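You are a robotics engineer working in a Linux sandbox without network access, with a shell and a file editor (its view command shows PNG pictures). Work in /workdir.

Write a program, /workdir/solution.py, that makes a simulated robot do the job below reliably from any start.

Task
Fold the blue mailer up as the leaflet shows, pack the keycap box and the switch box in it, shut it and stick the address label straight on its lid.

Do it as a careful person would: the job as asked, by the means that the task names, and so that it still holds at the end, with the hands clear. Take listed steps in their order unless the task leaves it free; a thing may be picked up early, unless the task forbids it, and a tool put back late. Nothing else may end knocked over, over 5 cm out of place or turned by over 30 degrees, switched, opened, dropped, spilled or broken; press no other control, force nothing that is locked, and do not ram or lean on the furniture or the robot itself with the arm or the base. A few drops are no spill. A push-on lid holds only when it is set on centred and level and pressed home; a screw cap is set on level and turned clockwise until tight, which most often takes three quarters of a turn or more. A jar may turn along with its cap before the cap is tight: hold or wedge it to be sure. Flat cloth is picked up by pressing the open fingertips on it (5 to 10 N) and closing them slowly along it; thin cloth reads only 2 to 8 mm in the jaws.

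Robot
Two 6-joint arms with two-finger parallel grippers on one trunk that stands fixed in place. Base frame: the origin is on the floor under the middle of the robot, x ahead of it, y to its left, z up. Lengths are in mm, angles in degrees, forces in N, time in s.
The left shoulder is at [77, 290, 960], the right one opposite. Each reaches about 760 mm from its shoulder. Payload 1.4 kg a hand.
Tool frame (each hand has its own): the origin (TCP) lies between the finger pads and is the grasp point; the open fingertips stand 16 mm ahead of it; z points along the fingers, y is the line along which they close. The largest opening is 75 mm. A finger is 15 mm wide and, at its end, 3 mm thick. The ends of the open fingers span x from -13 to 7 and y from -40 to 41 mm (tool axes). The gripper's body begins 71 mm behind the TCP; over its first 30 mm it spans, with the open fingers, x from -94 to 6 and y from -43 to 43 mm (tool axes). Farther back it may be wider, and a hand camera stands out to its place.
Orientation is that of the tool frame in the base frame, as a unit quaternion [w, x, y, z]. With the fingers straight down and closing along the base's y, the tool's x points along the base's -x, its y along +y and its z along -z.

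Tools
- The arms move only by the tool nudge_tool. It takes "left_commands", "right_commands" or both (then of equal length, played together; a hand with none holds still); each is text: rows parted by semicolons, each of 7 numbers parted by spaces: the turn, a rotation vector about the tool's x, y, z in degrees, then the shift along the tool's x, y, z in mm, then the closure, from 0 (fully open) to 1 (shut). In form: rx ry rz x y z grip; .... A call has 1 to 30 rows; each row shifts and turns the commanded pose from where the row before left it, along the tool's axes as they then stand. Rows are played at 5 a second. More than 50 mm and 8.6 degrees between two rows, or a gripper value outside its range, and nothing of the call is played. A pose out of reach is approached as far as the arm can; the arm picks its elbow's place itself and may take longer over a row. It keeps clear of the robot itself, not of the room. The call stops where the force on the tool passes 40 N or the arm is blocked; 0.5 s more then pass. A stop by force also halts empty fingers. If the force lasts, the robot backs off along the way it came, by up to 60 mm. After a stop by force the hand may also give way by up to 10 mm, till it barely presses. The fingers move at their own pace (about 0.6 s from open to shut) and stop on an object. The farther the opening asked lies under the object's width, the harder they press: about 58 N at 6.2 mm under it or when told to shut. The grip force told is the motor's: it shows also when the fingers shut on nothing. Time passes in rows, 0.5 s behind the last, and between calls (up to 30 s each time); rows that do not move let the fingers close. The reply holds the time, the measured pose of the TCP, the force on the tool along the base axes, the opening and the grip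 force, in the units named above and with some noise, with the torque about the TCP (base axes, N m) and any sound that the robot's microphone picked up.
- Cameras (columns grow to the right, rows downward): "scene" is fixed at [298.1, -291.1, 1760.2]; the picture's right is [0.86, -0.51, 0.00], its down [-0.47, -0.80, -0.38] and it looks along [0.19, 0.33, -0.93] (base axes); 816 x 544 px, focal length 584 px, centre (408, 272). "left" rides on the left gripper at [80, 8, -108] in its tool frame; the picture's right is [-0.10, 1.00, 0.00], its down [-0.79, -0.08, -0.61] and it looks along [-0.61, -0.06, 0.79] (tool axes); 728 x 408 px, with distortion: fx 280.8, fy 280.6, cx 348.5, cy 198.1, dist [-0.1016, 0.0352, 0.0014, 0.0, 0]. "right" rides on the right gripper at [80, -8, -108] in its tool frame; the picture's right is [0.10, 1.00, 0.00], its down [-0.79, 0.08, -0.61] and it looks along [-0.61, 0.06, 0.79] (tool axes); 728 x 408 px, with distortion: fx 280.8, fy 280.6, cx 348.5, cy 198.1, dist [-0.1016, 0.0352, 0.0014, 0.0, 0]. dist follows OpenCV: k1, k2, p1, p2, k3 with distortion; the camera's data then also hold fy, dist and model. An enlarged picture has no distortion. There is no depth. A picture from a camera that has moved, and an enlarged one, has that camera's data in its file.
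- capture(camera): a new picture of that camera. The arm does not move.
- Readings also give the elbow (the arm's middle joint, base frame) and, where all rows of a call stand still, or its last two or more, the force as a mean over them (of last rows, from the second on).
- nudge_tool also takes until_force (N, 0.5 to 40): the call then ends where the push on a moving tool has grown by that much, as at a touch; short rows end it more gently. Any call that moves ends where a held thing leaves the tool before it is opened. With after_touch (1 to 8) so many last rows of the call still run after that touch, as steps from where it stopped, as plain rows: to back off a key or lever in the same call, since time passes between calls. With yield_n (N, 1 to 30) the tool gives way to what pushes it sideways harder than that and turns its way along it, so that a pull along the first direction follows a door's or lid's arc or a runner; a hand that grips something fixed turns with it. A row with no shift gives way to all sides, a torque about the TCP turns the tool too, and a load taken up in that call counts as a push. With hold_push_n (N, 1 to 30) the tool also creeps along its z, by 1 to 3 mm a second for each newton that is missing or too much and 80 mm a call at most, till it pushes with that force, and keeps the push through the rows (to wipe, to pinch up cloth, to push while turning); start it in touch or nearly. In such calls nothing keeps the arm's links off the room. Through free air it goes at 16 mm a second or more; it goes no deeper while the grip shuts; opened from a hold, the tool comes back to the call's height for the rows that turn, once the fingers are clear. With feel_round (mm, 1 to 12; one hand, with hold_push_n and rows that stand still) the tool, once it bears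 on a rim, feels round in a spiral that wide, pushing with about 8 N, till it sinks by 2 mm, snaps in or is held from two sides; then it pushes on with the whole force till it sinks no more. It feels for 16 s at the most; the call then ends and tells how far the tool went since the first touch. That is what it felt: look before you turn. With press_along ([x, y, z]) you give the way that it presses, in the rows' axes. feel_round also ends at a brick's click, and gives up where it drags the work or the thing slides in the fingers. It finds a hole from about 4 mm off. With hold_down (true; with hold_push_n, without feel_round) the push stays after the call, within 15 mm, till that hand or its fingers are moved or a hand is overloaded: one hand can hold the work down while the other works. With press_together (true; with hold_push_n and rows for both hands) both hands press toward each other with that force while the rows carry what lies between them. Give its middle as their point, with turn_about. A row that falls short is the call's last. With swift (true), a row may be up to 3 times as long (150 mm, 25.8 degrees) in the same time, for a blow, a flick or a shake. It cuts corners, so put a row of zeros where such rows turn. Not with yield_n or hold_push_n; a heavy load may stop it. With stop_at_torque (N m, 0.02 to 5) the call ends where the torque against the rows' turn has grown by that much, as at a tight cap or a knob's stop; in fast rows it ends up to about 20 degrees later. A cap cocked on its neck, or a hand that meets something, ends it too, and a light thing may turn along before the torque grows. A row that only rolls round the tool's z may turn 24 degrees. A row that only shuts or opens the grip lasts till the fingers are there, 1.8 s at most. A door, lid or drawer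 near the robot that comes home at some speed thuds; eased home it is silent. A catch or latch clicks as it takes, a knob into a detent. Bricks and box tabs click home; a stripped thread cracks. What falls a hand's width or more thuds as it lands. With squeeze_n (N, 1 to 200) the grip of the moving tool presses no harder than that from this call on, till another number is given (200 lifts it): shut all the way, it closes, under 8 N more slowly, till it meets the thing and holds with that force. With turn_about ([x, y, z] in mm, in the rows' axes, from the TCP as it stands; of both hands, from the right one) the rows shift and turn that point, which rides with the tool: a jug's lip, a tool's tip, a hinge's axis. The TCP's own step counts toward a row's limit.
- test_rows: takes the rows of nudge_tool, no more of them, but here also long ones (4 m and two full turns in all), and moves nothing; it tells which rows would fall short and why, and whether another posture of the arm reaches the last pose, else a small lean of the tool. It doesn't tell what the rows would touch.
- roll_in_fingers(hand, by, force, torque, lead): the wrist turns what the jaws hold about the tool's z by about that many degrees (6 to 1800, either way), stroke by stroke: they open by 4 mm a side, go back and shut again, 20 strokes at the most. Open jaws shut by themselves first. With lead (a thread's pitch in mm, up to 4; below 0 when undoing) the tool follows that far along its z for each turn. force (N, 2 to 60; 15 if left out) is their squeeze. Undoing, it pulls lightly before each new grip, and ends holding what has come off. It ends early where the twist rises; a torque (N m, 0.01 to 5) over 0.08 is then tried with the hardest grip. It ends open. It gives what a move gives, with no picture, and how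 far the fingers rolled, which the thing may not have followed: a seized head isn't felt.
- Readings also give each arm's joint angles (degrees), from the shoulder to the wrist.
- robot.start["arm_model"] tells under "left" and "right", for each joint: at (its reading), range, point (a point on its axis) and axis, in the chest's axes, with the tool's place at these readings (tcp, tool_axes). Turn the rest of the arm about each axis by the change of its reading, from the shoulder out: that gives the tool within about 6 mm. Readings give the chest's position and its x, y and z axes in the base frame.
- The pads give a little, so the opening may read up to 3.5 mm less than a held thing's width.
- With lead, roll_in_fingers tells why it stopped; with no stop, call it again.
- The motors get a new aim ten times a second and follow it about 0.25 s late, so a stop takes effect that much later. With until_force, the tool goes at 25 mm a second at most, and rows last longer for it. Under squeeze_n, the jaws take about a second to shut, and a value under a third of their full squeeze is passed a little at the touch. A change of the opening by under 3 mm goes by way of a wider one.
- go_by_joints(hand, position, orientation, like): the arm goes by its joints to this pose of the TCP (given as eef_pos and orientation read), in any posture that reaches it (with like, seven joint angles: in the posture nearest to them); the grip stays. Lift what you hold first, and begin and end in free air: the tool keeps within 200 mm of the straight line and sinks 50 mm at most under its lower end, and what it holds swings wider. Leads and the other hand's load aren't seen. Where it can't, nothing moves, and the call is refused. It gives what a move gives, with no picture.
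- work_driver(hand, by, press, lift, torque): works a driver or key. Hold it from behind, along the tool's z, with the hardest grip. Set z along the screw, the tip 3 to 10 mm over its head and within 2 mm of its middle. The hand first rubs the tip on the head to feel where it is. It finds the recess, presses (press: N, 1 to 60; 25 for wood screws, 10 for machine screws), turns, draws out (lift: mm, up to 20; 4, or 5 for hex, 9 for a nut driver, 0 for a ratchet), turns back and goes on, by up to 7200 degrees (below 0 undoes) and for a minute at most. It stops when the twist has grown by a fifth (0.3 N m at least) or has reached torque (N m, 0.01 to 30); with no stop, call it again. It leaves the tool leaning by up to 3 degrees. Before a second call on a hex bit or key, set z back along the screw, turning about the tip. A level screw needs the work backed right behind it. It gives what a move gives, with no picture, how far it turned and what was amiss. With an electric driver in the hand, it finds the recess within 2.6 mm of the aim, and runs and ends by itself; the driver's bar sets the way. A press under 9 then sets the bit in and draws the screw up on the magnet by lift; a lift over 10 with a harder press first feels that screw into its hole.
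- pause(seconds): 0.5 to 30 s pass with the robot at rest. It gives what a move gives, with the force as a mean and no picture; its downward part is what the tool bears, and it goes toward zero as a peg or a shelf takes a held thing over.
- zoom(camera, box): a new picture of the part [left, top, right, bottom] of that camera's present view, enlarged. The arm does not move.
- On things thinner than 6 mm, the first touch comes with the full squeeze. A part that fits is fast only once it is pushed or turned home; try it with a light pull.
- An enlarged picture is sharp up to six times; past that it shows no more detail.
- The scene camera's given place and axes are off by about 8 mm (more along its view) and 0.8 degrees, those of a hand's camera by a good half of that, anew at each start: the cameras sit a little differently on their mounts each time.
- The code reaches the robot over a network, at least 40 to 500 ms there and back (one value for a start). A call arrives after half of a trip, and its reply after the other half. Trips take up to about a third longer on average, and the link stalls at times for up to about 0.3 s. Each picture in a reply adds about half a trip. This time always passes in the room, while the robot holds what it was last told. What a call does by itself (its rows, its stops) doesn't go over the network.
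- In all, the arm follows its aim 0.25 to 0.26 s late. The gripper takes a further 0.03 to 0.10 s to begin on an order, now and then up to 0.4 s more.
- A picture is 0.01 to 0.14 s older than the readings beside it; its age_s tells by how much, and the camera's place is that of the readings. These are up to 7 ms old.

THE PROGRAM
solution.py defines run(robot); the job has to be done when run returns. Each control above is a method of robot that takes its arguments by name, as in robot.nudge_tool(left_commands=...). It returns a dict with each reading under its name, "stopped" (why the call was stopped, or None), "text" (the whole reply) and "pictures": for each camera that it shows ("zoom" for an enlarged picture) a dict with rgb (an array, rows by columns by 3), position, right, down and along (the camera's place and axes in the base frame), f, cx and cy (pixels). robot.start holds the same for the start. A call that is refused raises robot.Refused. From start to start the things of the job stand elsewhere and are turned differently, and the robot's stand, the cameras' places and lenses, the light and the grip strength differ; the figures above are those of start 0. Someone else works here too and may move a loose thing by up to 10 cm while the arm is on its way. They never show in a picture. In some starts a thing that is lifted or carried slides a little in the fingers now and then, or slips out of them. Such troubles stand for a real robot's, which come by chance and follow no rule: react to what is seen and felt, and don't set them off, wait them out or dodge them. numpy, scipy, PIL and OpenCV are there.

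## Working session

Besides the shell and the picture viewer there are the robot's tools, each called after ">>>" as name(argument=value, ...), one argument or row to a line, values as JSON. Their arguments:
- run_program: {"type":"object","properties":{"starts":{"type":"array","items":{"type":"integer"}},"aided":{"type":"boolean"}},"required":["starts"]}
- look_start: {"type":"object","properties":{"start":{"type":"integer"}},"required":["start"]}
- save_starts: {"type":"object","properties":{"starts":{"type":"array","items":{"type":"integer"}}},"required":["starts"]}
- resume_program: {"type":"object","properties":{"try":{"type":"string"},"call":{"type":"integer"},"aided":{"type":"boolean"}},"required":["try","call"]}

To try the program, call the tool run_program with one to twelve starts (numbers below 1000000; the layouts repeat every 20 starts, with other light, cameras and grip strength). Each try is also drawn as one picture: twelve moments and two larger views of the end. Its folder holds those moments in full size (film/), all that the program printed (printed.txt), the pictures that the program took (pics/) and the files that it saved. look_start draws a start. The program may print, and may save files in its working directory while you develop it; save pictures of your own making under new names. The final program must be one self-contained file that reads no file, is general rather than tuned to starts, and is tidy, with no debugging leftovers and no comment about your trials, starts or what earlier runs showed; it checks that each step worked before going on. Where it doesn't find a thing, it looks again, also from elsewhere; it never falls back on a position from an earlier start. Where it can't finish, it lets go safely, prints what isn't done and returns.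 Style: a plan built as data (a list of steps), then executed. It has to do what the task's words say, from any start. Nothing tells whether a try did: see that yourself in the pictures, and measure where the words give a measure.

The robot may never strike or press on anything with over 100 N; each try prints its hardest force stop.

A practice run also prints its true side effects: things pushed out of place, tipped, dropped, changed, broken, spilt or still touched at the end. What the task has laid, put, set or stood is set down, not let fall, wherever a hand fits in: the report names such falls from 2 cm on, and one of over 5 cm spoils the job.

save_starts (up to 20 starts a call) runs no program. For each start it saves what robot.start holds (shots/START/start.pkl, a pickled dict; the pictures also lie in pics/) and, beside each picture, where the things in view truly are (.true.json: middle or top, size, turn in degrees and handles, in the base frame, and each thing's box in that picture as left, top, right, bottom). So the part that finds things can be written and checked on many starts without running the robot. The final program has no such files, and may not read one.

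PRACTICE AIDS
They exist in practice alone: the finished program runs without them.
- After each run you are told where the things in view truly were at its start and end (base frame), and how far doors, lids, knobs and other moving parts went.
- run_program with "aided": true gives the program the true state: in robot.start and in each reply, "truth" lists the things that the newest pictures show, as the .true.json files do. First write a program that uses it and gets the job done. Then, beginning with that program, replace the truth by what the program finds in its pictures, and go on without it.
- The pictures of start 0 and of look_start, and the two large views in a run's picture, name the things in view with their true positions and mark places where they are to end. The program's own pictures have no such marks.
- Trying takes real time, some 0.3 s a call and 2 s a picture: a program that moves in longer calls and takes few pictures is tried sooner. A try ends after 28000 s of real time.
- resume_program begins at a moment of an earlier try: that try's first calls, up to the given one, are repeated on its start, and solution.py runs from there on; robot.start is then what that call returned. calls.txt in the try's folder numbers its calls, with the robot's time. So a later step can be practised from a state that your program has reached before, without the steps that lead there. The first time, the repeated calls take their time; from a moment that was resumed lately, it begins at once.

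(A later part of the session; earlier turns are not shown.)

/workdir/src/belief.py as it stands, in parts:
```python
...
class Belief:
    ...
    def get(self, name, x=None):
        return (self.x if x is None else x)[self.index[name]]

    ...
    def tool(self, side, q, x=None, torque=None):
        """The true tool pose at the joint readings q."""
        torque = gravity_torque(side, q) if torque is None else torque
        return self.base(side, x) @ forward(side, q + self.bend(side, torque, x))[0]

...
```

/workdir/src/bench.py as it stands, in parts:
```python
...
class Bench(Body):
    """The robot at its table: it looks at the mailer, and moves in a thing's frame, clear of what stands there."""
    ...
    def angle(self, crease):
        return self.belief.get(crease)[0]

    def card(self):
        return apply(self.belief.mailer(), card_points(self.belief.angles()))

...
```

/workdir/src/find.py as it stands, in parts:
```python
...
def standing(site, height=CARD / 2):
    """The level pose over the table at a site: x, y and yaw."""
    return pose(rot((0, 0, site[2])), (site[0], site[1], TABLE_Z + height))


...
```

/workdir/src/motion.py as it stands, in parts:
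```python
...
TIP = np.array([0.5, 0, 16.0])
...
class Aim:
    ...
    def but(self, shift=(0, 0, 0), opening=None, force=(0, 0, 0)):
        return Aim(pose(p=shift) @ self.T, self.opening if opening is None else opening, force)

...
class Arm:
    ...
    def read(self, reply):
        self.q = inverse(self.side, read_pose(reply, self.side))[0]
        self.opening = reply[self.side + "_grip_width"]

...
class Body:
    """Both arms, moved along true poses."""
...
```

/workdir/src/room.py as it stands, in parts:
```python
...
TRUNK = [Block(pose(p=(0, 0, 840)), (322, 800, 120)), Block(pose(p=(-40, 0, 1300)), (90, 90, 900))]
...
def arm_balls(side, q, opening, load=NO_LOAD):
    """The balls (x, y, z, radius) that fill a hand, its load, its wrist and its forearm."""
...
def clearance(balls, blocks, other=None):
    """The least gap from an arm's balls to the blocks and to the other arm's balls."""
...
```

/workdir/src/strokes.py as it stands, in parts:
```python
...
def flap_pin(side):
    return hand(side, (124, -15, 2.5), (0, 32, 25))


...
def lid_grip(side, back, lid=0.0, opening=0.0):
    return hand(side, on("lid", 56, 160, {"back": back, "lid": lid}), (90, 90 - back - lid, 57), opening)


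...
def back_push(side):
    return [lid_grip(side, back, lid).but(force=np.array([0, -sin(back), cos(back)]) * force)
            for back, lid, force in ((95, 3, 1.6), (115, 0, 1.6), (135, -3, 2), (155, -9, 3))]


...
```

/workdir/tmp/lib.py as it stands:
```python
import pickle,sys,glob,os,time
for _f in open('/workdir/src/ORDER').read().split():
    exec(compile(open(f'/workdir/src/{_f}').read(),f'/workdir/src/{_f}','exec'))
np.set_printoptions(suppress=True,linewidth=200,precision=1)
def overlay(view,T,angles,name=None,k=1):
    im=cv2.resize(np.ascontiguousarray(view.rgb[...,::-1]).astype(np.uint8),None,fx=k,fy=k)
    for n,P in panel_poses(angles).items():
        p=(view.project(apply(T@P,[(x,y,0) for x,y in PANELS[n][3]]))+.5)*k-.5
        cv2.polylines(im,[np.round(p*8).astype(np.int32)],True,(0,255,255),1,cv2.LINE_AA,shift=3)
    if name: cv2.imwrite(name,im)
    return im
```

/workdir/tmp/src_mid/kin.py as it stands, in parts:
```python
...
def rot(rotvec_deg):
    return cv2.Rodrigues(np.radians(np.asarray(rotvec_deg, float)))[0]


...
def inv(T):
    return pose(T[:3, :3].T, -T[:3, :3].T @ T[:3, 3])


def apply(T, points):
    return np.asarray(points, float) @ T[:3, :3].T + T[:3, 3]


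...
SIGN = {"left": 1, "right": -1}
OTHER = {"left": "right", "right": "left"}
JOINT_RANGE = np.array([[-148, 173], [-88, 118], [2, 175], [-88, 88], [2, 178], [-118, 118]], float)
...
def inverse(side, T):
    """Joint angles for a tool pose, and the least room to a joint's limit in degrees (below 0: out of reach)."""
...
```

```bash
    def stroke(self, side, aims, speed=80.0):
        self.move(side, [aim.placed(self.arms[side].frame) for aim in aims], speed)

    def pinch(self, side, aims, force):
        """Play one row for each aim, with jaws that squeeze this hard; gives their opening."""
        aims = [aim.placed(self.arms[side].frame) for aim in aims]
        self.play(side, [(aim, self.belief.joints(side, aim.T)) for aim in aims], squeeze_n=force)
        return self.arms[side].opening

    def grip(self, side, aim, outside):
        """Come in from an offset and shut the jaws on card; aim has them open round it."""
        way = [aim.but(mirrored(side, outside)), aim]
        self.approach(side, way)
        self.stroke(side, way, 100)
        self.exits[side] = [(0, 0, 0), mirrored(side, outside)]
        self.settle(side)
        if not 1 < self.pinch(side, [aim.but(opening=opening) for opening in (24, 11, 0, 0, 0)], 50) < 6:
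            raise Trouble(f"the {side} hand didn't get hold of the card")

    def press(self, side, aim, force, above):
        """Press on the card; aim puts the fingertips on its upper face."""
        way = [aim.but((0, 0, z)) for z in (above, 8, 1.5)] + [aim.but((0, 0, 1.5), force=(0, 0, -force))]
        self.reach(side, way)
        self.exits[side] = [(0, 0, 0), (0, 0, above)]
        self.stroke(side, way, 110)

    def leave(self, side):
        """Let go of the card, if a hand holds it."""
        arm, shifts, self.exits[side] = self.arms[side], self.exits[side], []
        if shifts:
            opening = 34.0 if arm.aim.opening < arm.opening - 0.7 else arm.aim.opening
            self.move(side, [arm.aim.but(arm.frame[:3, :3] @ shift, opening) for shift in shifts], 150)

    def park(self, side):
        self.leave(side)
        if np.linalg.norm(self.arms[side].aim.T[:3, 3] - self.parking[side][:3, 3]) > 40:
            self.travel(side, Aim(self.parking[side], self.arms[side].aim.opening), self.blocks())

    def carry(self, side, site):
        """Take the mailer to a site with the hand that grips it or presses on it."""
        arm, now = self.arms[side], self.belief.get("mailer")
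        if np.allclose(site, now):
            return
        start, moves = arm.aim, [standing(now + share * (site - now)) @ inv(standing(now)) for share in (0, 0.5, 1)]
        pull = 0.55 * start.force[2] * unit((start.T - moves[-1] @ start.T)[:3, 3])
        self.move(side, [Aim(D @ start.T, start.opening, start.force + pull) for D in moves] + [start.placed(moves[-1])], 90)
        arm.frame = moves[-1] @ arm.frame
        self.belief.x[self.belief.index["mailer"]] = site
        self.belief.loosen("mailer", (8, 8, 4))
        self.look("scene")

    # Looking

    def look(self, name, scans=None):
        """Bring the belief up to date from one picture; scans names creases and the angles they may have.

        Gives whether the mailer and those creases were seen.
        """
        belief = self.belief
        view = self.picture(name, self.card() if name == "scene" else None, 30)
        before = {side: belief.tool(side, arm.wanted) for side, arm in self.arms.items()}
        seen = belief.see_mailer(view)
        for crease, candidates in (scans or {}).items() if seen else ():
            angle = scan_crease(view, inv(self.camera(view)) @ belief.mailer(), belief.angles(), crease, candidates)
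            if angle is None:
                seen = False
            elif abs(angle - self.angle(crease)) > 4:
                belief.expect(crease, angle, 2)
        for side, arm in self.arms.items():
            change = belief.tool(side, arm.wanted) @ inv(before[side])
            arm.aim, arm.frame = arm.aim.placed(change), change @ arm.frame
        return seen

    def peer(self, side, point, distance=110.0, skip=0):
        """Take a hand to where its camera has a good view of a point; False if it can't."""
        frame = pose(standing(WORKSPACE)[:3, :3], point)
        aims = [hand(side, (0, 0, 0), (azimuth, 0, lean), JAWS).back(distance) for lean in (5, 25, 45) for azimuth in (0, 45, 90)]
        aims = [aim for aim in aims if self.margin(side, [aim], frame) > 10 and clearance(self.balls(side, aim.placed(frame)), self.blocks()) > 15]
        if len(aims) > skip:
            self.reach(side, [aims[skip]], frame)
        return len(aims) > skip

    def unshade(self, points, share=0.2):
        """Park the free arms that hide more than a share of some points from the scene camera."""
        for side, arm in self.arms.items():
            if not self.exits[side] and shaded(self.lenses["scene"].told[:3, 3], points, shading_balls(side, arm.q, arm.opening)).mean() > share:
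                self.park(side)

    def inspect(self, side, scans=None):
        """Look at the mailer with one camera after another, till it and the creases in scans are seen."""
        self.belief.loosen("mailer", (4, 4, 2))
        if self.look(side, scans):
            return
        self.belief.loosen("mailer", (10, 10, 4))
        self.unshade(self.card())
        if self.look("scene", scans):
            return
        self.locate()
        for side in (side, OTHER[side]):
            if self.peer(side, apply(self.belief.mailer(), (0, 0, 50))) and self.look(side, scans):
                return
        raise Trouble("the mailer can't be made out")

    def locate(self):
        """Search for the mailer round its last place, with both arms out of the way."""
        belief = self.belief
        for side in SIGN:
            self.leave(side)
        for side in SIGN:
            self.park(side)
        view = self.picture("scene", self.card(), 150)
        T = belief.mailer()
        for crease in ("back", "lid", "left outer", "right outer"):
            now = self.angle(crease)
            options = {angle: find_mailer(view, self.camera(view), T, {**belief.angles(), crease: angle}, 130, np.arange(-40, 41, 4))
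                       for angle in (np.arange(0, 91, 15) if belief.spread(crease) > 5 else [now])}
            angle = max(options, key=lambda angle: options[angle][1])
            T = options[angle][0]
            belief.expect(crease, angle, min(belief.spread(crease)[0], 6))
        belief.expect("mailer", site_of(T), (8, 8, 3))
        return self.look("scene")
E
cat > src/job.py <<'E'


# ---------------------------------------------------------------- the steps

WALL_ANGLES = np.arange(0, 100, 2.0)
FLAP_ANGLES = np.arange(0, 130, 3.0)
LABEL_PLACE = (20.0, 2.0)


def box_block(name, top):
    size = BOXES[name][0]
    return Block(top @ pose(p=(0, 0, -size[2] / 2)), size)


def feeder_block(label):
    return Block(label @ pose(p=(0, LABEL_TO_FEEDER, -FEEDER[2] / 2)), FEEDER)


class Job(Bench):
    """The steps of the job. Each raises Trouble unless it has seen, heard or felt that it worked."""

    def find_blank(self):
        for side in SIGN:
            self.reset(side, self.parking[side])
        view = self.picture("scene")
        T, _ = find_mailer(view, self.camera(view), standing(WORKSPACE), {}, 320, np.arange(-180, 180, 4))
        self.belief.expect("mailer", site_of(T), (8, 8, 3))
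        if not self.look("scene"):
            raise Trouble("the flat mailer isn't in sight")
        self.survey(view)

    def survey(self, view=None):
        """Find what else stands on the table."""
        view = view or self.picture("scene")
        camera, known = self.camera(view), [apply(self.belief.mailer(), EDGES[name][0]) for name in PANELS]
        for name, (size, _) in BOXES.items():
            top, match = find_box(view, camera, standing(WORKSPACE, size[2]), name, 450)
            if match > 0.6:
                self.things[name] = box_block(name, top)
                known.append(apply(top, cuboid(size)))
        label, match = find_label(view, camera, standing(WORKSPACE, FEEDER[2]), 420, np.arange(-180, 180, 6), True)
        if match > 0.72:
            self.things.update(feeder=feeder_block(label), label=Block(label, (*LABEL, 10)))
            known += [apply(label, cuboid(FEEDER) + (0, LABEL_TO_FEEDER, 0)), apply(label, rectangle(*LABEL))]
        self.things["clutter"] = Clutter(view, camera, known)

    def calibrate(self, side):
        """Look at the blank from several sides, to learn where the hand truly is."""
        middle = apply(self.belief.mailer(), (0, 20, 0))
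        out = middle - CHAIN[side][0][0]
        frame = standing((*middle[:2], np.degrees(np.arctan2(out[1], out[0])) - 90))
        stances = ((0, 0, 15), (70, -10, 5), (20, 30, 15), (0, 0, 42), (-20, -28, 15), (-70, 12, 5), (90, 0, 30), (40, 0, -10))
        looks, fingertips = 0, False
        for stance in stances:
            aim = hand(side, (0, 0, 0), stance, JAWS).back(100)
            if not fingertips:
                aim.T = aim.T @ pose(p=(40, 0, 35))
            if looks < 6 and self.margin(side, [aim], frame) > (12 if looks else 30):
                self.reach(side, [aim], frame)
                fingertips = fingertips or self.see_fingertips(side)
                looks += self.look(side)
        self.park(side)
        if looks < 3 or not fingertips:
            raise Trouble(f"the {side} hand's camera didn't see enough")

    def drag(self, press, work):
        """Slide the mailer under two fingertips to where there is room for some work."""
        side = max(SIGN, key=lambda side: min(self.margin(side, [press(side)], frame) for frame in (self.belief.mailer(), standing(self.site_for(work)))))
        site = self.site_for(work + [(side, [press(side)], None)])
        if not np.allclose(site, self.belief.get("mailer")):
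            self.press(side, press(side), 12, 62)
            self.carry(side, site)
            self.leave(side)
            self.inspect(side)

    def raise_front(self, side):
        """Nip the front wall between its edge and its crease and lever it up, a little higher each time."""
        strokes = [nip(side, 15, -3, JAWS, JAWS, 0), nip(side, 1, 42, 50, JAWS, 0)]
        self.drag(floor_press, [(side, strokes + [aim.but((0, 15, 0)) for aim in strokes], None)])
        for _ in range(9):
            angle = self.angle("front")
            if angle > 55:
                return
            width = WALL * cos(angle)
            behind, tilt = min(JAWS - width - (8.5 if angle > 8 else 5.5), 15), -3 if angle < 4 else -1
            down = nip(side, behind, tilt, JAWS, JAWS, 13)
            self.reach(side, [down.but((0, 0, 30 + angle / 2))])
            self.stroke(side, [down.but((0, 0, z)) for z in (20, 6, 1)] + [down], 100)
            behind -= 3
            span = self.pinch(side, [nip(side, behind, tilt, width + behind, 0, 13)] * 3, 8)
            if angle > 30 or span > width - 8:
                way = []
                for share in np.arange(1, 7) / 6:
                    rest = behind * max(0, 1 - 1.5 * share)
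                    way.append(nip(side, rest + 1, 42 * share, (width + rest) * (1 - 0.5 * share * (angle > 33)), 0, min(13, 17 - 11 * share)))
                span = self.pinch(side, way, 8)
                span = self.pinch(side, [nip(side, 1, 42, span, 0, 5)] * 3, 8)
                if span < 8 and angle > 25:
                    self.overfold_front(side)
                    continue
                self.stroke(side, [nip(side, 8, 32, JAWS, JAWS, 0).but((0, 0, 8))], 200)
            self.stroke(side, [down.but((0, 0, 35 + angle / 2))], 200)
            self.belief.expect("front", angle + 7, 6)
            self.inspect(side, {"front": WALL_ANGLES})
        raise Trouble("the front wall doesn't come up")

    def overfold_front(self, side):
        """With the jaws shut on the front wall's foot, bend it as far as it goes and let its crease set."""
        self.pinch(side, [nip(side, 1, 45, 3, 0, 6)] * 2, 40)
        self.stroke(side, [nip(side, 1, 54, 3, 0, 6)])
        self.wait(7)
        self.stroke(side, [nip(side, 1, 0, 3, 0, 3)], 200)
        self.stroke(side, [nip(side, 14, 0, 40, 40, 0).but((0, 0, z)) for z in (6, 80)], 150)
        self.belief.expect("front", 82, 6)
        self.inspect(side, {"front": WALL_ANGLES})

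    def grip_wall(self, side):
        self.grip(side, wall_grip(side, self.angle("front"), 34), (25, -6, 50))

    def grip_lid(self, side):
        self.grip(side, lid_grip(side, self.angle("back"), self.angle("lid"), 40), (75, 5, 30))

    def raise_back(self, side):
        """Tip the mailer by its front wall, put a finger under the lid's far end and sweep the lid up."""
        other = OTHER[side]
        if self.angle("back") + self.angle("lid") > 45:
            return
        held = wall_grip(other, self.angle("front"))
        tipped, under, sweep = held.placed(lid_lifted(side)), under_lid(side), lid_sweep(side)
        site = self.site_for([(other, [held, tipped], under[-1]), (side, under + sweep, floor_pin(other)),
                              (side, [lid_grip(side, 50, 5, 40)], None)])
        self.grip_wall(other)
        self.carry(other, site)
        self.approach(side, under)
        self.stroke(other, [tipped])
        self.stroke(side, under)
        self.exits[side] = [mirrored(side, (50, 0, 0)), mirrored(side, (80, 0, 50))]
        self.stroke(other, [held])
        self.press(other, floor_pin(other), 12, 70)
        self.stroke(side, sweep, 110)
        self.wait(5)
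        self.stroke(side, sweep[-2:0:-1], 200)
        self.leave(side)
        self.belief.expect("back", 52, 8)
        self.belief.expect("lid", 4, 4)
        self.belief.expect("tuck", 0, 2)
        self.leave(other)
        self.inspect(other, {"back": WALL_ANGLES})
        if self.angle("back") + self.angle("lid") < 45:
            raise Trouble("the back wall didn't stay up")

    def crease_back(self, side):
        """Bend the back wall as far as it goes, by the lid, while the other hand holds the mailer down."""
        other, push = OTHER[side], back_push(side)
        self.grip_lid(side)
        self.carry(side, self.site_for([(side, push + [lid_grip(side, self.angle("back"), self.angle("lid"))], flap_pin(other)),
                                        (other, [flap_pin(other)], None)]))
        self.press(other, flap_pin(other), 12, 62)
        self.stroke(side, push, 100)
        self.wait(6)
        self.stroke(side, [aim.but(force=aim.force / 2) for aim in push[2:0:-1]] + [lid_grip(side, 86)], 350)
        self.belief.expect("back", 84, 4)
        self.belief.expect("lid", 0, 3)
        self.leave(side)
        self.leave(other)
        self.inspect(other, {"back": WALL_ANGLES})
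        if self.angle("back") < 77:
            raise Trouble("the back wall leans out")

    def fold_ears(self, side):
        """Sweep the ears of one side in, while the other hand holds the front wall upright."""
        other = OTHER[side]
        held = wall_grip(other, 88).but(force=(0, 0, -4))
        sweeps = {"front": ear_sweep(side, "front", 88), "back": ear_sweep(side, "back", self.angle("back"))}
        site = self.site_for([(side, sweeps["front"] + sweeps["back"], held), (other, [held], None)])
        self.grip_wall(other)
        self.carry(other, site)
        self.stroke(other, [held])
        front = self.angle("front")
        self.belief.expect("front", 88, 2)
        for wall, sweep in sweeps.items():
            ear = f"{side} {wall} ear"
            if self.angle(ear) < 82:
                self.approach(side, sweep)
                self.stroke(side, sweep)
                self.wait(4)
                self.stroke(side, [aim.but() for aim in sweep[-2:3:-1]] + [sweep[4].but(mirrored(side, (30, 0, 50)))], 150)
                self.belief.expect(ear, 90, 8)
                self.belief.loosen("mailer", (2, 2, 1.5))
                self.belief.loosen("back", 2)
        self.leave(other)
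        self.belief.expect("front", front, 2)
        ears = {f"{side} {wall} ear": FLAP_ANGLES for wall in sweeps}
        self.inspect(other, ears)
        if min(map(self.angle, ears)) < 82:
            raise Trouble("an ear sprang back")

    def fold_side(self, side):
        """Tip the mailer by its lid, get under a side's flap, roll it over the ears and push it home."""
        other = OTHER[side]
        held, upright = lid_grip(other, self.angle("back") - 3), lid_grip(other, 89, 11).but(force=(0, 0, -0.5))
        tipped, under, roll = held.placed(side_lifted(side)), under_flap(side), flap_roll(side)
        site = self.site_for([(side, under + roll[::2] + [side_grip(side, 9)], upright), (other, [held, tipped, upright], None)])
        self.grip_lid(other)
        self.carry(other, site)
        self.approach(side, under)
        self.stroke(other, [tipped])
        self.stroke(side, under)
        self.stroke(other, [held])
        self.stroke(side, roll[:3])
        self.stroke(other, [upright])
        clicks = self.clicks
        self.stroke(side, roll[3:], 60)
        self.exits[side] = [(0, 0, 4), (0, -25, 70)]
        self.pinch(side, [side_grip(side, 21)] * 6, 60)
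        self.pinch(side, [side_grip(side, 21)] * 2, 7)
        self.stroke(side, [side_grip(side, height, 0, force) for height, force in ((15, 3), (10, 8), (9, 13), (9, 13), (9, 13))], 40)
        for crease, angle, spread in ((side + " outer", 90, 2), (side + " top", 81, 3), (side + " inner", 99, 3), ("back", 90, 3),
                                      (side + " front ear", 90, 0.1), (side + " back ear", 90, 0.1), ("lid", 0, 3)):
            self.belief.expect(crease, angle, spread)
        self.leave(side)
        self.stroke(other, [lid_grip(other, 88)])
        self.leave(other)
        self.inspect(side)
        if self.clicks == clicks:
            raise Trouble("the side's tab didn't click home")

    def sight_box(self, name):
        """Search the table for a box: with the scene camera, and then with the hands."""
        size = BOXES[name][0]
        self.unshade(apply(standing(WORKSPACE), np.mgrid[-350:351:50, -250:251:50, 0:1].reshape(3, -1).T), 0.05)
        view = self.picture("scene")
        top, match = find_box(view, self.camera(view), standing(WORKSPACE, size[2]), name, 450)
        for side, x, y in [(side, x, y * SIGN[side]) for side in SIGN for x, y in ((550, 220), (300, 220), (450, 0))]:
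            if match < 0.6 and self.peer(side, (x, y, TABLE_Z), 200):
                view = self.picture(side)
                top, match = find_box(view, self.camera(view), standing((x, y, -90), size[2]), name, 250)
        if match < 0.6:
            raise Trouble(f"the {name} isn't in sight")
        self.things[name] = box_block(name, top)

    def box_grips(self, name, leans):
        """The ways to grip a box: the room that each has, the hand, the box's frame and the lean."""
        frames = [standing(site_of(self.things[name].T) + (0, 0, turn)) for turn in (0, 180)]
        return [(self.margin(side, [box_grip(side, lean, 70).but((0, 0, z)) for z in (0, 45)], frame, ignore=name), side, frame, lean)
                for side in SIGN for frame in frames for lean in leans]

    def pick_box(self, name, side, frame, lean):
        size, aim, arm = BOXES[name][0], box_grip(side, lean, 70), self.arms[side]
        self.reach(side, [aim.but((0, 0, 45))], frame)
        view = self.picture(side)
        top, match = find_box(view, self.camera(view), standing(site_of(frame), size[2]), name, 130)
        if match < 0.6:
            raise Trouble(f"the {name} is gone")
        self.things[name], arm.frame = box_block(name, top), standing(site_of(top))
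        if np.abs(wrap(site_of(top) - site_of(frame))).max() > 20:
            raise Trouble(f"the {name} has moved")
        self.stroke(side, [aim.but((0, 0, 30)), aim], 100)
        self.settle(side)
        self.exits[side] = [(0, 0, 0), (0, 0, 45)]
        if abs(self.pinch(side, [aim.but(opening=0)] * 6, 14) - size[0]) > 4:
            self.stroke(side, [aim], 200)
            raise Trouble(f"the {name} isn't between the jaws")
        self.exits[side] = []
        arm.load = Block(inv(arm.aim.T) @ self.things.pop(name).T, size).balls()
        self.stroke(side, [aim.but((0, 0, 35), 0)])

    def put_box(self, name, side, way):
        width, arm = BOXES[name][0][0], self.arms[side]
        if arm.opening < width - 5:
            raise Trouble(f"the {name} slipped out")
        self.stroke(side, way)
        arm.load = NO_LOAD
        self.stroke(side, [way[-1].but(), way[-1].but(opening=width + 9), way[0].but(opening=width + 9)], 150)

    def pack(self, name, half):
        """Lay a box in one half of the mailer."""
        size = BOXES[name][0]
        self.sight_box(name)
        room, side, frame, lean = max(self.box_grips(name, (27, 33, 39, 44)), key=lambda grip: min(grip[0], 15) + 3 * (grip[1] == half) - abs(grip[3] - 33) / 6)
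        if room < 5:
            raise Trouble(f"the {name} can't be gripped")
        way = [aim.but(mirrored(side, (-52 * (side != half), 0, 0)), force=aim.force) for aim in box_lowering(side, lean)]
        site = self.site_for([(side, way, None)])
        if self.margin(side, way, self.belief.mailer()) < 8:
            mover = max(SIGN, key=lambda mover: min(self.margin(mover, [lid_grip(mover, 90)], T) for T in (self.belief.mailer(), standing(site))))
            self.grip_lid(mover)
            self.carry(mover, site)
            self.leave(mover)
        self.pick_box(name, side, frame, lean)
        self.approach(side, way)
        self.put_box(name, side, way)
        self.inspect(side)
        view = self.picture(side)
        top, match = find_box(view, self.camera(view), self.belief.mailer() @ pose(p=(0, 0, size[2] + CARD / 2)), name, 40)
        corners = apply(inv(self.belief.mailer()) @ top, cuboid(size))
        if match < 0.5 or (np.abs(corners[:, :2]) > (77, 54)).any():
            raise Trouble(f"the {name} doesn't lie in the mailer")

    def fold_wing(self, side):
        """Sweep a wing round with one finger and pinch it to the lid."""
        sweep, shut = wing_sweep(side), wing_grip(side, 8).but(opening=0)
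        self.approach(side, sweep)
        self.stroke(side, sweep, 70)
        self.exits[side] = [(0, -9, 0), mirrored(side, (50, -9, 15))]
        self.pinch(side, [sweep[-1].toward(shut, share) for share in (0.2, 0.4, 0.6, 0.8, 1, 1, 1)], 20)
        self.belief.expect(side + " wing", 170, 5)

    def shut(self, side):
        """Fold the wings and the tuck flap in, and lead the lid down with the flap bent till it is inside the front wall."""
        other = OTHER[side]
        held, leaning = lid_grip(side, 90), wing_grip(other, 8, 20).but(opening=0)
        sweep, closing = tuck_sweep(side, 20) + [over_tuck(side, 20, 113)], lid_closing(side)
        site = self.site_for([(other, wing_sweep(other) + [leaning], held), (side, wing_sweep(side) + sweep, leaning), (side, closing, None)])
        self.grip_lid(side)
        self.carry(side, site)
        self.fold_wing(other)
        self.fold_wing(side)
        self.wait(2)
        self.leave(side)
        self.belief.expect(side + " wing", 97, 5)
        self.stroke(other, [leaning])
        self.belief.expect("lid", 18, 3)
        self.belief.loosen("mailer", (4, 4, 2))
        self.look("scene")
        self.reach(side, sweep)
        self.stroke(side, sweep, 70)
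        self.exits[side] = [(0, 0, 0), (0, 0, 60)]
        self.leave(other)
        self.belief.expect(other + " wing", 100, 5)
        self.belief.expect("tuck", 113, 5)
        self.park(other)
        self.stroke(side, closing, 60)
        self.wait(5)
        self.leave(side)
        for crease, angle, spread in (("lid", 90, 6), ("tuck", 88, 0.1), ("left wing", 95, 0.1), ("right wing", 95, 0.1)):
            self.belief.expect(crease, angle, spread)
        self.belief.loosen("mailer", (12, 12, 4))
        self.unshade(self.card())
        self.look("scene")
        if self.angle("lid") + self.angle("back") < 176:
            raise Trouble("the lid isn't shut")

    def label_laying(self, side, stance, length):
        """The hanging label's far end touches the lid first; then the jaws swing down about it."""
        slope = 95 + stance[1]
        way = [label_grip(side, stance, LABEL[1] / 2 - length * cos(a), LID_TOP + 1 + length * sin(a)) for a in np.linspace(slope, 13, 4)]
        return [aim.but((*LABEL_PLACE, 0)) for aim in [way[0].but((0, 0, 25))] + way]

    def stick_label(self):
        """Scoop the label's free end off the feeder, lay it on the lid, and pin it there while the jaws let go."""
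        label = self.things["label"].T
        options = [(side, tilt, lean) for side in SIGN for tilt in (-58, -52) for lean in (-10, 0, 10, 20, 30, 40)]

        def room(option):
            side, tilt, lean = option
            return min(self.margin(side, label_scoop(side, (90, tilt, lean))[:1], label, ignore="label"), 14) - abs(lean - 10) / 8 - (tilt + 58) / 3

        side, tilt, lean = max(options, key=room)
        other, stance = OTHER[side], (90, tilt, lean)
        laying, pin = self.label_laying(side, (90, -50, lean), 70), label_pin(other).but((*LABEL_PLACE, 0))
        presses = [lid_press(other, LABEL_PLACE[0], LABEL_PLACE[1] + y, 34) for y in (26, 0, -26)]
        self.drag(lid_press, [(side, laying + [laying[-1].but((0, -40, 0))], None), (other, [pin], laying[-1]), (other, presses, None)])
        scoop = label_scoop(side, stance)
        self.reach(side, [scoop[0].but((0, 0, 50))], label)
        view = self.picture(side)
        label, match = find_label(view, self.camera(view), label, 20, np.arange(-12, 13, 4))
        if match < 0.6:
            raise Trouble("the label isn't on the feeder")
        self.arms[side].frame = label
        self.stroke(side, scoop[:2], 60)
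        self.settle(side)
        self.stroke(side, scoop[2:], 40)
        self.pinch(side, [label_grip(side, stance, -25, z, opening) for z, opening in ((4, 20), (6, 14), (7, 9), (8, 4), (9, 0), (9, 0), (9, 0))], 20)
        self.stroke(side, [label_grip(side, stance, -20, 35), label_grip(side, stance, -25, 70)], 40)
        self.things.pop("label")
        self.reach(side, laying)
        self.stroke(side, laying, 40)
        self.exits[side] = [(0, 0, 0), (0, -9, -5), (0, -31, 0), (0, -40, 35)]
        self.press(other, pin, 5, 30)
        self.stroke(side, [laying[-1].but(opening=10)], 40)
        self.park(side)
        for aim in presses:
            self.press(other, aim, 6, 25)
        self.park(other)


PLAN = [
    ("find the mailer", Job.find_blank, ()),
    ("calibrate the left arm", Job.calibrate, ("left",)),
    ("calibrate the right arm", Job.calibrate, ("right",)),
    ("survey the table", Job.survey, ()),
    ("raise the front wall", Job.raise_front, ("left",)),
    ("raise the back wall", Job.raise_back, ("left",)),
    ("crease the back wall", Job.crease_back, ("left",)),
    ("fold the left ears in", Job.fold_ears, ("left",)),
    ("fold the right ears in", Job.fold_ears, ("right",)),
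    ("fold the left side", Job.fold_side, ("left",)),
    ("fold the right side", Job.fold_side, ("right",)),
    ("pack the keycap box", Job.pack, ("keycap box", "left")),
    ("pack the switch box", Job.pack, ("switch box", "right")),
    ("shut the lid", Job.shut, ("left",)),
    ("stick the label on", Job.stick_label, ()),
]
E
cat > tmp/dry.py <<'E'
# offline run of the plan with perfect motion and no vision
exec(open('/workdir/tmp/lib.py').read());import json,traceback
class Fake:
    Refused=Exception
    def __init__(s,n): s.start=pickle.load(open(f'/workdir/shots/{n}/start.pkl','rb'))
log=[];rowsum=[0]
def play(self,s,w,**k):
    rowsum[0]+=len(w)*.2+1
    m=np.min([[inverse(s,forward(s,q)[0])[1]]+[clearance(arm_balls(s,q,a.opening),*z) for z in((TRUNK,),([t for n,t in self.things.items() if n not in SKIP],),([],self.balls(OTHER[s])))] for a,q in w[::-2]],0)
    a=self.arms[s];a.aim,a.wanted=w[-1];a.q=a.wanted;a.opening=a.aim.opening if a.aim.opening>0 or a.opening>50 or not(self.exits[s] or len(a.load)) else a.opening
    if (m<(5,8,4,6)).any(): log.append(f'!{s[0]}{sys._getframe(3).f_lineno}{m.round().astype(int).tolist()}')
def pinch(self,s,aims,f):
    _p(self,s,aims,f);fr=sys._getframe(1)
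    w={'pick_box':lambda:fr.f_locals['size'][0],'raise_front':lambda:60 if self.angle('front')<33 else 2}.get(fr.f_code.co_name,lambda:2)();self.arms[s].opening=w;return w
def reset(self,s,T): a=self.arms[s];a.q=a.wanted=inverse(s,T)[0];a.aim=Aim(T,75)
def best(self,now,g,**k):
    t=time.time();r=_b(self,now,g,**k);log.append(f'{r[0].round().astype(int).tolist()}:{r[1]:.0f}');return r
_p,_b=Bench.pinch,Bench.best_site
Body.play=play;Bench.pinch=pinch;Body.reset=reset;Bench.best_site=best
Bench.look=Body.see_fingertips=lambda *a,**k:True
Body.settle=Body.wait=Body.picture=Body.camera=Job.survey=Job.sight_box=Job.sight_label=lambda *a,**k:None
find_box=find_label=lambda v,c,g,*a,**k:(g,1)
def start(self):
    T={t['name']:t for f in glob.glob(f'/workdir/shots/{N}/pics/*.true.json') for t in json.load(open(f))['things']}
    for s in SIGN: self.reset(s,self.parking[s]);self.belief.expect(s+' sag',[0]*6,.1)
    if os.path.exists(f'/workdir/tmp/lay/{N}.pkl'):
        d=pickle.load(open(f'/workdir/tmp/lay/{N}.pkl','rb'));self.belief.expect('mailer',d.pop('site'),1)
        for n,v in d.items(): c=Clutter if n=='clutter' else Block;o=c.__new__(c);o.__dict__.update(v);self.things[n]=o
        return
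    P=lambda n,h:standing((*T[n]['centre'][:2],T[n]['yaw']),h)
    self.belief.expect('mailer',site_of(P('blue mailer',0)),1);known=[apply(self.belief.mailer(),EDGES[n][0]) for n in PANELS]
    for n in BOXES:
        if n in T: self.things[n]=box_block(n,P(n,17))
    if 'address label' in T: l=P('address label',75);self.things.update(feeder=feeder_block(l),label=Block(l,(*LABEL,10)))
    c=self.things['clutter']=Block(pose(p=(1300,0,0)),(1000,3000,3000));c.support=lambda p:p[:,0]-200
PLAN[0]=('start',start,())
for N in map(int,sys.argv[1:]):
    j=Job(Fake(N));t0=time.time();rowsum[0]=0;out=[]
    for name,f,args in PLAN:
        log.clear();SKIP=(args[0],) if f is Job.pack else ('label',) if 'label' in name else ()
        try: f(j,*args)
        except (Trouble,KeyError) as e: log.append(f'TROUBLE {e} @{[x.lineno for x in traceback.extract_tb(e.__traceback__) if "job" in x.filename]}');j.exits={s:[] for s in SIGN};[reset(j,s,j.parking[s]) for s in SIGN]
        if os.environ.get('V') or any(l[0] in'!T' or int(l.split(':')[1])<9 for l in log): out.append(f'   {name}: '+' '.join(dict.fromkeys(log)))
    print(N,'cpu',round(time.time()-t0),'robot s',round(rowsum[0]),*out,sep='\n' if 0 else ' ' if not out else '\n'.replace('\n',' ') ) if not out else print(N,'cpu',round(time.time()-t0),'robot s',round(rowsum[0]),'\n'+'\n'.join(out))
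E
export OMP_NUM_THREADS=1; V=1 python3 tmp/dry.py 10
```

```text
Traceback (most recent call last):
  File "/workdir/tmp/dry.py", line 41, in <module>
    try: f(j,*args)
         ~^^^^^^^^^
  File "/workdir/src/job.py", line 45, in survey
    self.things["clutter"] = Clutter(view, camera, known)
                             ~~~~~~~^^^^^^^^^^^^^^^^^^^^^
  File "/workdir/src/room.py", line 32, in __init__
    planes = [inv(camera) @ self.frame @ pose(p=(0, 0, layer * self.CELL)) for layer in range(self.LAYERS)]
              ~~~^^^^^^^^
  File "/workdir/src/kin.py", line 31, in inv
    return pose(T[:3, :3].T, -T[:3, :3].T @ T[:3, 3])
                ~^^^^^^^^
TypeError: 'NoneType' object is not subscriptable
```

```bash
cd /workdir; cp tmp/dev.py tmp/dev_old.py; cat > tmp/dev.py <<'E'

# ---- development helpers
import pickle,time,os,sys,traceback
np.set_printoptions(suppress=True,linewidth=200,precision=1)
cv2.setNumThreads(1)
_out=open('log.txt','w');L,R='left','right'
def say(*a): print(*a,file=_out,flush=True)
SHORT={'front wall':'front','back wall':'back','lid':'lid','tuck flap':'tuck'}
for _s in SIGN:
    for _a,_b in [('front ear','front ear'),('back ear','back ear'),('lid wing','wing'),('outer wall','outer'),('wall top','top'),('inner wall','inner')]: SHORT[f'{_s} {_a}']=f'{_s} {_b}'
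def abbr(n): return ''.join(w[0] for w in n.split()).upper() if ' ' in n else n
class Spy:
    def __init__(self,robot,n=0):
        self.r=robot;self.n=n;self.start=self.reply=robot.start;self.Refused=robot.Refused;self.t=0;self.fresh={}
    def __getattr__(self,k):
        f=getattr(self.r,k)
        def g(**kw):
            self.n+=1
            r=self.reply=f(**kw);self.t=r.get('t',self.t)
            if r.get('pictures'): self.fresh={t['name']:t for t in r.get('truth',[])}
            odd=[l for l in r['text'].splitlines() if k in('nudge_tool','go_by_joints','pause') and not l.startswith(('t:','left_','right_','chest','left joints allow','right joints allow','stops so far'))]
            if odd: say('   !',self.n,odd)
            return r
        return g
    def angles(self):
        A={SHORT[n[12:]]:t['now'] for n,t in self.fresh.items() if n[12:] in SHORT};m=self.fresh.get('blue mailer')
        for n,t in self.fresh.items():
            if n.endswith(' ear') and m and n.split()[3] not in A:
                s,w=n.split()[2:4];v=rot((0,0,-m['yaw']))@t['axis']*SIGN[s]*(1 if w=='back' else -1);A[w]=np.degrees(np.arctan2(v[2],v[1]*(1 if w=='back' else -1)))
        return A
def ints(v): return ','.join(f'{x:.0f}' for x in v)
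def cmp(b,label=''):
    m=b.robot.fresh.get('blue mailer');A=b.robot.angles();B=b.belief;last=b.__dict__.setdefault('shown',{})
    e=f"err {ints(B.get('mailer')-(*m['centre'][:2],m['yaw']))}"+(f" TILT {m['tilt']}" if m['tilt']>1 else '') if m else ''
    show=[k for k,v in B.angles().items() if abs(v-last.get(k,0))>2.5 or abs(A.get(k,v)-v)>3.5]
    say(' ',b.robot.n,label,ints(B.get('mailer')),e,' '.join(f'{abbr(k)}={b.angle(k):.0f}'+(f'/{A[k]:.0f}' if k in A else '') for k in show));last.update({k:b.angle(k) for k in show})
def hpeek(b,side,label='',w=80):
    b.picture(side,apply(b.tool(side),[(x,y,z) for x,z in((25,30),(-15,-15)) for y in(-w,w)]));cmp(b,f'hpeek {label} w={b.arms[side].opening}')
def peek(b,label=''): b.picture('scene',b.card(),40);cmp(b,f'peek {label}')
def where(b,side,label=''):
    a=b.arms[side];M=inv(a.frame)
    say('    ',side,label,'aim',ints(apply(M@a.aim.T,TIP)),'is',ints(apply(M@b.tool(side),TIP)),'lag',inverse(side,a.told)[0]-a.q,'w',a.opening)
CLS={k:globals()[k] for k in('Block','Clutter','Job','Arm','Aim','Belief','View')}
def dump(o):
    if type(o).__name__ in CLS: return ('@',type(o).__name__,{k:dump(v) for k,v in o.__dict__.items() if k not in('robot','rgb','open')})
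    if isinstance(o,dict): return {k:dump(v) for k,v in o.items()}
    if isinstance(o,list): return [dump(v) for v in o]
    return o.astype(np.float32) if isinstance(o,np.ndarray) and o.size>20000 else o
def undump(o):
    if isinstance(o,tuple) and len(o)==3 and isinstance(o[0],str) and o[0]=='@':
        c=CLS[o[1]];x=c.__new__(c);x.__dict__.update({k:undump(v) for k,v in o[2].items()});return x
    if isinstance(o,dict): return {k:undump(v) for k,v in o.items()}
    if isinstance(o,list): return [undump(v) for v in o]
    return o
import gzip
def save(b,name):
    with gzip.open(f'ck_{name}.pkl','wb',1) as f: pickle.dump((b.robot.n,dump(b)),f)
def load(robot,run,name):
    n,d=pickle.load(gzip.open(f'/workdir/runs/{run}/ck_{name}.pkl'));b=undump(d);b.robot=Spy(robot,n);return b
_pics=open('looks.pkl','wb')
def _wrap():
    look,picture,pinch,best=Bench.look,Body.picture,Bench.pinch,Bench.best_site
    def look2(b,name,*a,**k):
        r=look(b,name,*a,**k);f=b.belief.fits;cmp(b,f"{name[0]}{'' if r else ' UNSEEN'} {f.sum()}/{len(f)}");return r
    def picture2(b,*a,**k):
        v=picture(b,*a,**k);pickle.dump(dict(n=b.robot.n,view=dump(v),gain=b.gains[v.name],open=cv2.imencode('.png',v.open)[1],belief=dump(b.belief),truth=b.robot.fresh,tools={s:b.tool(s) for s in SIGN}),_pics);_pics.flush();return v
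    def pinch2(b,side,*a):
        w=pinch(b,side,*a)
        if PINCH: where(b,side,f'pinch {b.robot.n}')
        return w
    def best2(b,*a,**k): r=best(b,*a,**k);say('   site',ints(r[0]),round(r[1]));return r
    Bench.look,Body.picture,Bench.pinch,Bench.best_site=look2,picture2,pinch2,best2
_wrap();PINCH=1
def steps(b,first=0,last=99,tries=1):
    for i,(name,f,args) in list(enumerate(PLAN))[first:last+1]:
        say(f'## {i} {name} call {b.robot.n} t {b.robot.t} cpu {time.process_time():.0f}')
        if i>3: save(b,i)
        for k in range(tries):
            try:
                if k: b.recover()
                f(b,*args);break
            except Exception as e: say('TROUBLE',i,repr(e),[f'{x.name}:{x.line[:40]}' for x in traceback.extract_tb(e.__traceback__)[1:4]])
        else: peek(b,'failed');return
    say(f'## {i+1} DONE call {b.robot.n} t {b.robot.t} cpu {time.process_time():.0f}');save(b,i+1)
E
sed -i 's/^PLAN\[0\]=.*/PLAN[0]=("start",start,());del PLAN[3]/' tmp/dry.py; export OMP_NUM_THREADS=1; V=1 python3 tmp/dry.py 10 0; df -h /workdir | tail -1; du -sh runs
```

```text
/dev/vda        252G  3.5G   78G   5% /
2.0G	runsTraceback (most recent call last):
  File "/workdir/tmp/dry.py", line 41, in <module>
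    try: f(j,*args)
         ~^^^^^^^^^
  File "/workdir/src/job.py", line 79, in raise_front
    self.drag(floor_press, [(side, strokes + [aim.but((0, 15, 0)) for aim in strokes], None)])
    ~~~~~~~~~^^^^^^^^^^^^^^^^^^^^^^^^^^^^^^^^^^^^^^^^^^^^^^^^^^^^^^^^^^^^^^^^^^^^^^^^^^^^^^^^^
  File "/workdir/src/job.py", line 71, in drag
    self.press(side, press(side), 12, 62)
    ~~~~~~~~~~^^^^^^^^^^^^^^^^^^^^^^^^^^^
  File "/workdir/src/bench.py", line 121, in press
    self.reach(side, way)
    ~~~~~~~~~~^^^^^^^^^^^
  File "/workdir/src/bench.py", line 89, in reach
    if not self.exits[other] and clearance(np.array([self.balls(side, aim) for aim in aims]), [], self.balls(other)) < 30:
                                 ^^^^^^^^^^^^^^^^^^^^^^^^^^^^^^^^^^^^^^^^^^^^^^^^^^^^^^^^^^^^^^^^^^^^^^^^^^^^^^^^^^^^^^^^
ValueError: The truth value of an array with more than one element is ambiguous. Use a.any() or a.all()
```

```bash
cd /workdir; sed -i 's/\[\], self.balls(other)) < 30/[], self.balls(other)).min() < 30/' src/bench.py; export OMP_NUM_THREADS=1; V=1 python3 tmp/dry.py 10 0
```

```text
10 cpu 54 robot s 313 
   start: 
   calibrate the left arm: 
   calibrate the right arm: 
   raise the front wall: [310, 135, -90]:12 !l110[3, 102, 128, 402]
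   raise the back wall: [310, 75, -82]:14
   crease the back wall: !l91[-1, 156, 131, 139] !l112[3, 212, 108, 104] [505, 150, -60]:-14 TROUBLE there is no room on the table for this @[156]
   fold the left ears in: [340, 75, -105]:18
   fold the right ears in: [355, 180, -75]:18
   fold the left side: [310, 60, -120]:17 TROUBLE the right hand can't get there @[204, 121]
   fold the right side: [310, 45, -75]:4 TROUBLE the left hand can't get there @[204, 121]
   pack the keycap box: [355, 180, -75]:18
   pack the switch box: [355, 180, -75]:18
   shut the lid: [340, 60, -90]:10 TROUBLE the left hand can't get there @[315, 121]
   stick the label on: [400, 90, -105]:11
0 cpu 39 robot s 311 
   start: 
   calibrate the left arm: 
   calibrate the right arm: 
   raise the front wall: [355, 90, -60]:18
   raise the back wall: [385, 90, -68]:18
   crease the back wall: [520, 105, -60]:-7 TROUBLE there is no room on the table for this @[156]
   fold the left ears in: [415, 105, -82]:18
   fold the right ears in: [400, 105, -90]:18
   fold the left side: [340, 90, -112]:16 TROUBLE the right hand can't get there @[204, 121]
   fold the right side: [340, 90, -68]:12 TROUBLE the left hand can't get there @[204, 121]
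   pack the keycap box: [400, 105, -90]:18
   pack the switch box: [400, 105, -90]:18
   shut the lid: [385, 105, -82]:10 TROUBLE the left hand can't get there @[315, 121]
   stick the label on: [400, 60, -90]:16
```

```bash
cd /workdir; cat > tmp/g3.py <<'E'
exec(open('/workdir/tmp/lib.py').read());L,R='left','right'
def mg(side,a,site,o=None):
    M=standing(site);q,m=inverse(side,M@a.T);b=arm_balls(side,q,a.opening)
    j=np.minimum(q-JOINT_RANGE[:,0],JOINT_RANGE[:,1]-q).argmin()
    return f"{m:4.0f}j{j+1} t{clearance(b,TRUNK):4.0f}"+('' if o is None else f" a{clearance(b,[],arm_balls(OTHER[side],inverse(OTHER[side],M@o.T)[0],o.opening)):4.0f}")
E
cat > tmp/t2.py <<'E'
exec(open('/workdir/tmp/g3.py').read())
S=[(371,88,-90),(330,60,-90),(400,60,-90),(400,120,-90),(400,100,-75),(450,60,-90),(380,0,-90)];print(S)
for a in back_push(L)+[lid_grip(L,140,0)]: print('push',*[mg(L,a,s,flap_pin(R))+' |' for s in S])
for bk in(50,60,70,80,90): print('grip',bk,*[mg(L,lid_grip(L,bk),s)+' |' for s in S])
for bk in(80,90): print('gripR',bk,*[mg(R,lid_grip(R,bk),s)+' |' for s in S]);print('outR',bk,*[mg(R,lid_grip(R,bk).but((75,5,30)),s)+' |' for s in S])
print('pin',*[mg(R,flap_pin(R),s)+' |' for s in S])
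for t in(0,42,54): print('nip',t,*[mg(L,nip(L,1,t,3,0,0),s)+' |' for s in S]);print('nipR',t,*[mg(R,nip(R,1,t,3,0,0),s)+' |' for s in S])
E
python3 tmp/t2.py; python3 -m cProfile -s tottime tmp/dry.py 0 | sed -n '1,32p' | cut -c1-140
```

```text
[(371, 88, -90), (330, 60, -90), (400, 60, -90), (400, 120, -90), (400, 100, -75), (450, 60, -90), (380, 0, -90)]
push   32j5 t 194 a 185 |   34j5 t 153 a 185 |   33j5 t 223 a 185 |   27j6 t 223 a 185 |   37j5 t 172 a 185 |   33j5 t 261 a 185 |   38j5 t 195 a 185 |
push   29j3 t 118 a 177 |   19j3 t  84 a 177 |   35j3 t 133 a 177 |   26j6 t 150 a 177 |   21j3 t  89 a 177 |   36j5 t 175 a 177 |   32j3 t 108 a 177 |
push    8j3 t  26 a 171 |   -1j3 t   8 a 171 |   15j3 t  38 a 171 |   16j3 t  54 a 171 |    4j3 t   6 a 171 |   27j3 t  80 a 171 |   15j3 t  20 a 171 |
push  -24j4 t -49 a 173 |  -56j4 t -56 a 173 |  -13j4 t -37 a 173 |    2j4 t -29 a 173 |  -40j4 t -58 a 173 |    4j4 t  12 a 173 |  -17j4 t -50 a 173 |
push    2j3 t -13 a 171 |  -19j4 t -22 a 171 |   10j3 t  -1 a 171 |   10j3 t  12 a 171 |  -12j4 t -25 a 171 |   21j3 t  42 a 171 |    4j4 t -16 a 171 |
grip 50  -35j4 t 203 |   -9j4 t 228 |  -58j4 t 202 |  -62j4 t 203 |   -4j4 t 226 | -103j4 t 202 |  -39j4 t 199 |
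grip 60   -6j4 t 235 |   13j4 t 253 |  -20j4 t 208 |  -26j4 t 208 |   20j4 t 254 |  -62j4 t 207 |    8j4 t 229 |
grip 70   16j4 t 259 |   29j5 t 232 |   14j4 t 251 |    1j4 t 247 |   29j5 t 250 |  -21j4 t 212 |   29j5 t 256 |
grip 80   31j5 t 244 |   31j5 t 203 |   30j5 t 268 |   21j4 t 266 |   31j5 t 232 |   23j4 t 254 |   32j5 t 253 |
grip 90   31j5 t 216 |   32j5 t 175 |   32j5 t 245 |   27j6 t 245 |   34j5 t 208 |   32j5 t 269 |   35j5 t 225 |
gripR 80   36j5 t 244 |   35j5 t 203 |   34j5 t 257 |   37j5 t 246 |   -4j4 t 199 |   33j5 t 244 |   32j5 t 253 |
outR 80   32j5 t 252 |   31j5 t 211 |   31j5 t 271 |   33j5 t 266 |  -24j4 t 208 |   25j4 t 255 |   29j4 t 261 |
gripR 90   41j5 t 212 |   41j5 t 175 |   38j5 t 241 |   42j5 t 235 |   33j5 t 244 |   37j5 t 257 |   35j5 t 225 |
outR 90   36j5 t 223 |   35j5 t 183 |   34j5 t 252 |   37j5 t 252 |   25j4 t 254 |   33j5 t 272 |   32j5 t 232 |
pin   37j3 t  48 |   25j3 t   7 |   40j3 t  77 |   48j3 t  77 |   60j3 t 125 |   53j3 t 127 |   31j3 t  57 |
nip 0   57j4 t 114 |   58j4 t  73 |   51j4 t 143 |   56j4 t 143 |   53j4 t 141 |   45j4 t 193 |   46j4 t 123 |
nipR 0   33j4 t 114 |   43j4 t  73 |   35j4 t 143 |    9j4 t 134 |   30j4 t 131 |   24j4 t 173 |   46j4 t 123 |
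nip 42    1j4 t 161 |    8j4 t 121 |  -15j4 t 166 |   -4j4 t 189 |    1j4 t 184 |  -44j4 t 157 |  -21j4 t 130 |
nipR 42  -63j4 t 107 |  -22j4 t 103 |  -65j4 t 120 | -101j4 t 107 | -101j4 t 105 | -100j4 t 130 |  -21j4 t 130 |
nip 54  -22j4 t 161 |  -10j4 t 122 |  -38j4 t 147 |  -33j4 t 161 |  -29j4 t 163 |  -75j4 t 154 |  -50j4 t 128 |
nipR 54  -92j4 t  95 |  -49j4 t  90 |  -96j4 t 115 | -133j4 t  93 | -135j4 t  99 | -134j4 t 128 |  -50j4 t 128 |
0 cpu 49 robot s 311 
   crease the back wall: [520, 105, -60]:-7 TROUBLE there is no room on the table for this @[156]
   fold the left side: [340, 90, -112]:16 TROUBLE the right hand can't get there @[204, 121]
   fold the right side: [340, 90, -68]:12 TROUBLE the left hand can't get there @[204, 121]
   shut the lid: [385, 105, -82]:10 TROUBLE the left hand can't get there @[315, 121]
         36130527 function calls (36114409 primitive calls) in 49.958 seconds

   Ordered by: internal time

   ncalls  tottime  percall  cumtime  percall filename:lineno(function)
  1100598    3.789    0.000    3.789    0.000 {method 'reduce' of 'numpy.ufunc' objects}
   451434    3.565    0.000    3.565    0.000 {Rodrigues}
   192000    3.290    0.000    5.059    0.000 _index_tricks_impl.py:344(__getitem__)
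   816395    3.186    0.000    3.363    0.000 kin.py:34(apply)
    61474    2.970    0.000    7.890    0.000 kin.py:84(inverse)
   280945    2.656    0.000   10.855    0.000 room.py:11(distance)
   130605    2.150    0.000    7.207    0.000 numeric.py:1556(cross)
    65473    2.085    0.000   11.771    0.000 kin.py:73(forward)
   396178    2.020    0.000    7.958    0.000 kin.py:38(hinge)
   803765    1.923    0.000    2.617    0.000 _twodim_base_impl.py:176(eye)
   783650    1.785    0.000    2.781    0.000 numeric.py:1420(normalize_axis_tuple)
    63860    1.753    0.000   24.003    0.000 room.py:80(arm_balls)
   347822    1.365    0.000    2.858    0.000 _linalg.py:2623(norm)
   391815    1.273    0.000    4.596    0.000 numeric.py:1482(moveaxis)
   737055    1.214    0.000    3.609    0.000 kin.py:24(pose)
   283085    1.089    0.000    2.294    0.000 kin.py:30(inv)
    41692    0.945    0.000   13.248    0.000 room.py:104(clearance)
  1701623    0.916    0.000    0.916    0.000 {built-in method numpy.array}
  3183557    0.868    0.000    0.868    0.000 {built-in method numpy.asarray}
   451434    0.741    0.000    4.429    0.000 kin.py:16(rot)
   128694    0.596    0.000    0.775    0.000 numeric.py:910(outer)
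    20090    0.584    0.000    0.584    0.000 {built-in method scipy.spatial._distance_pybind.cdist_euclidean}
```

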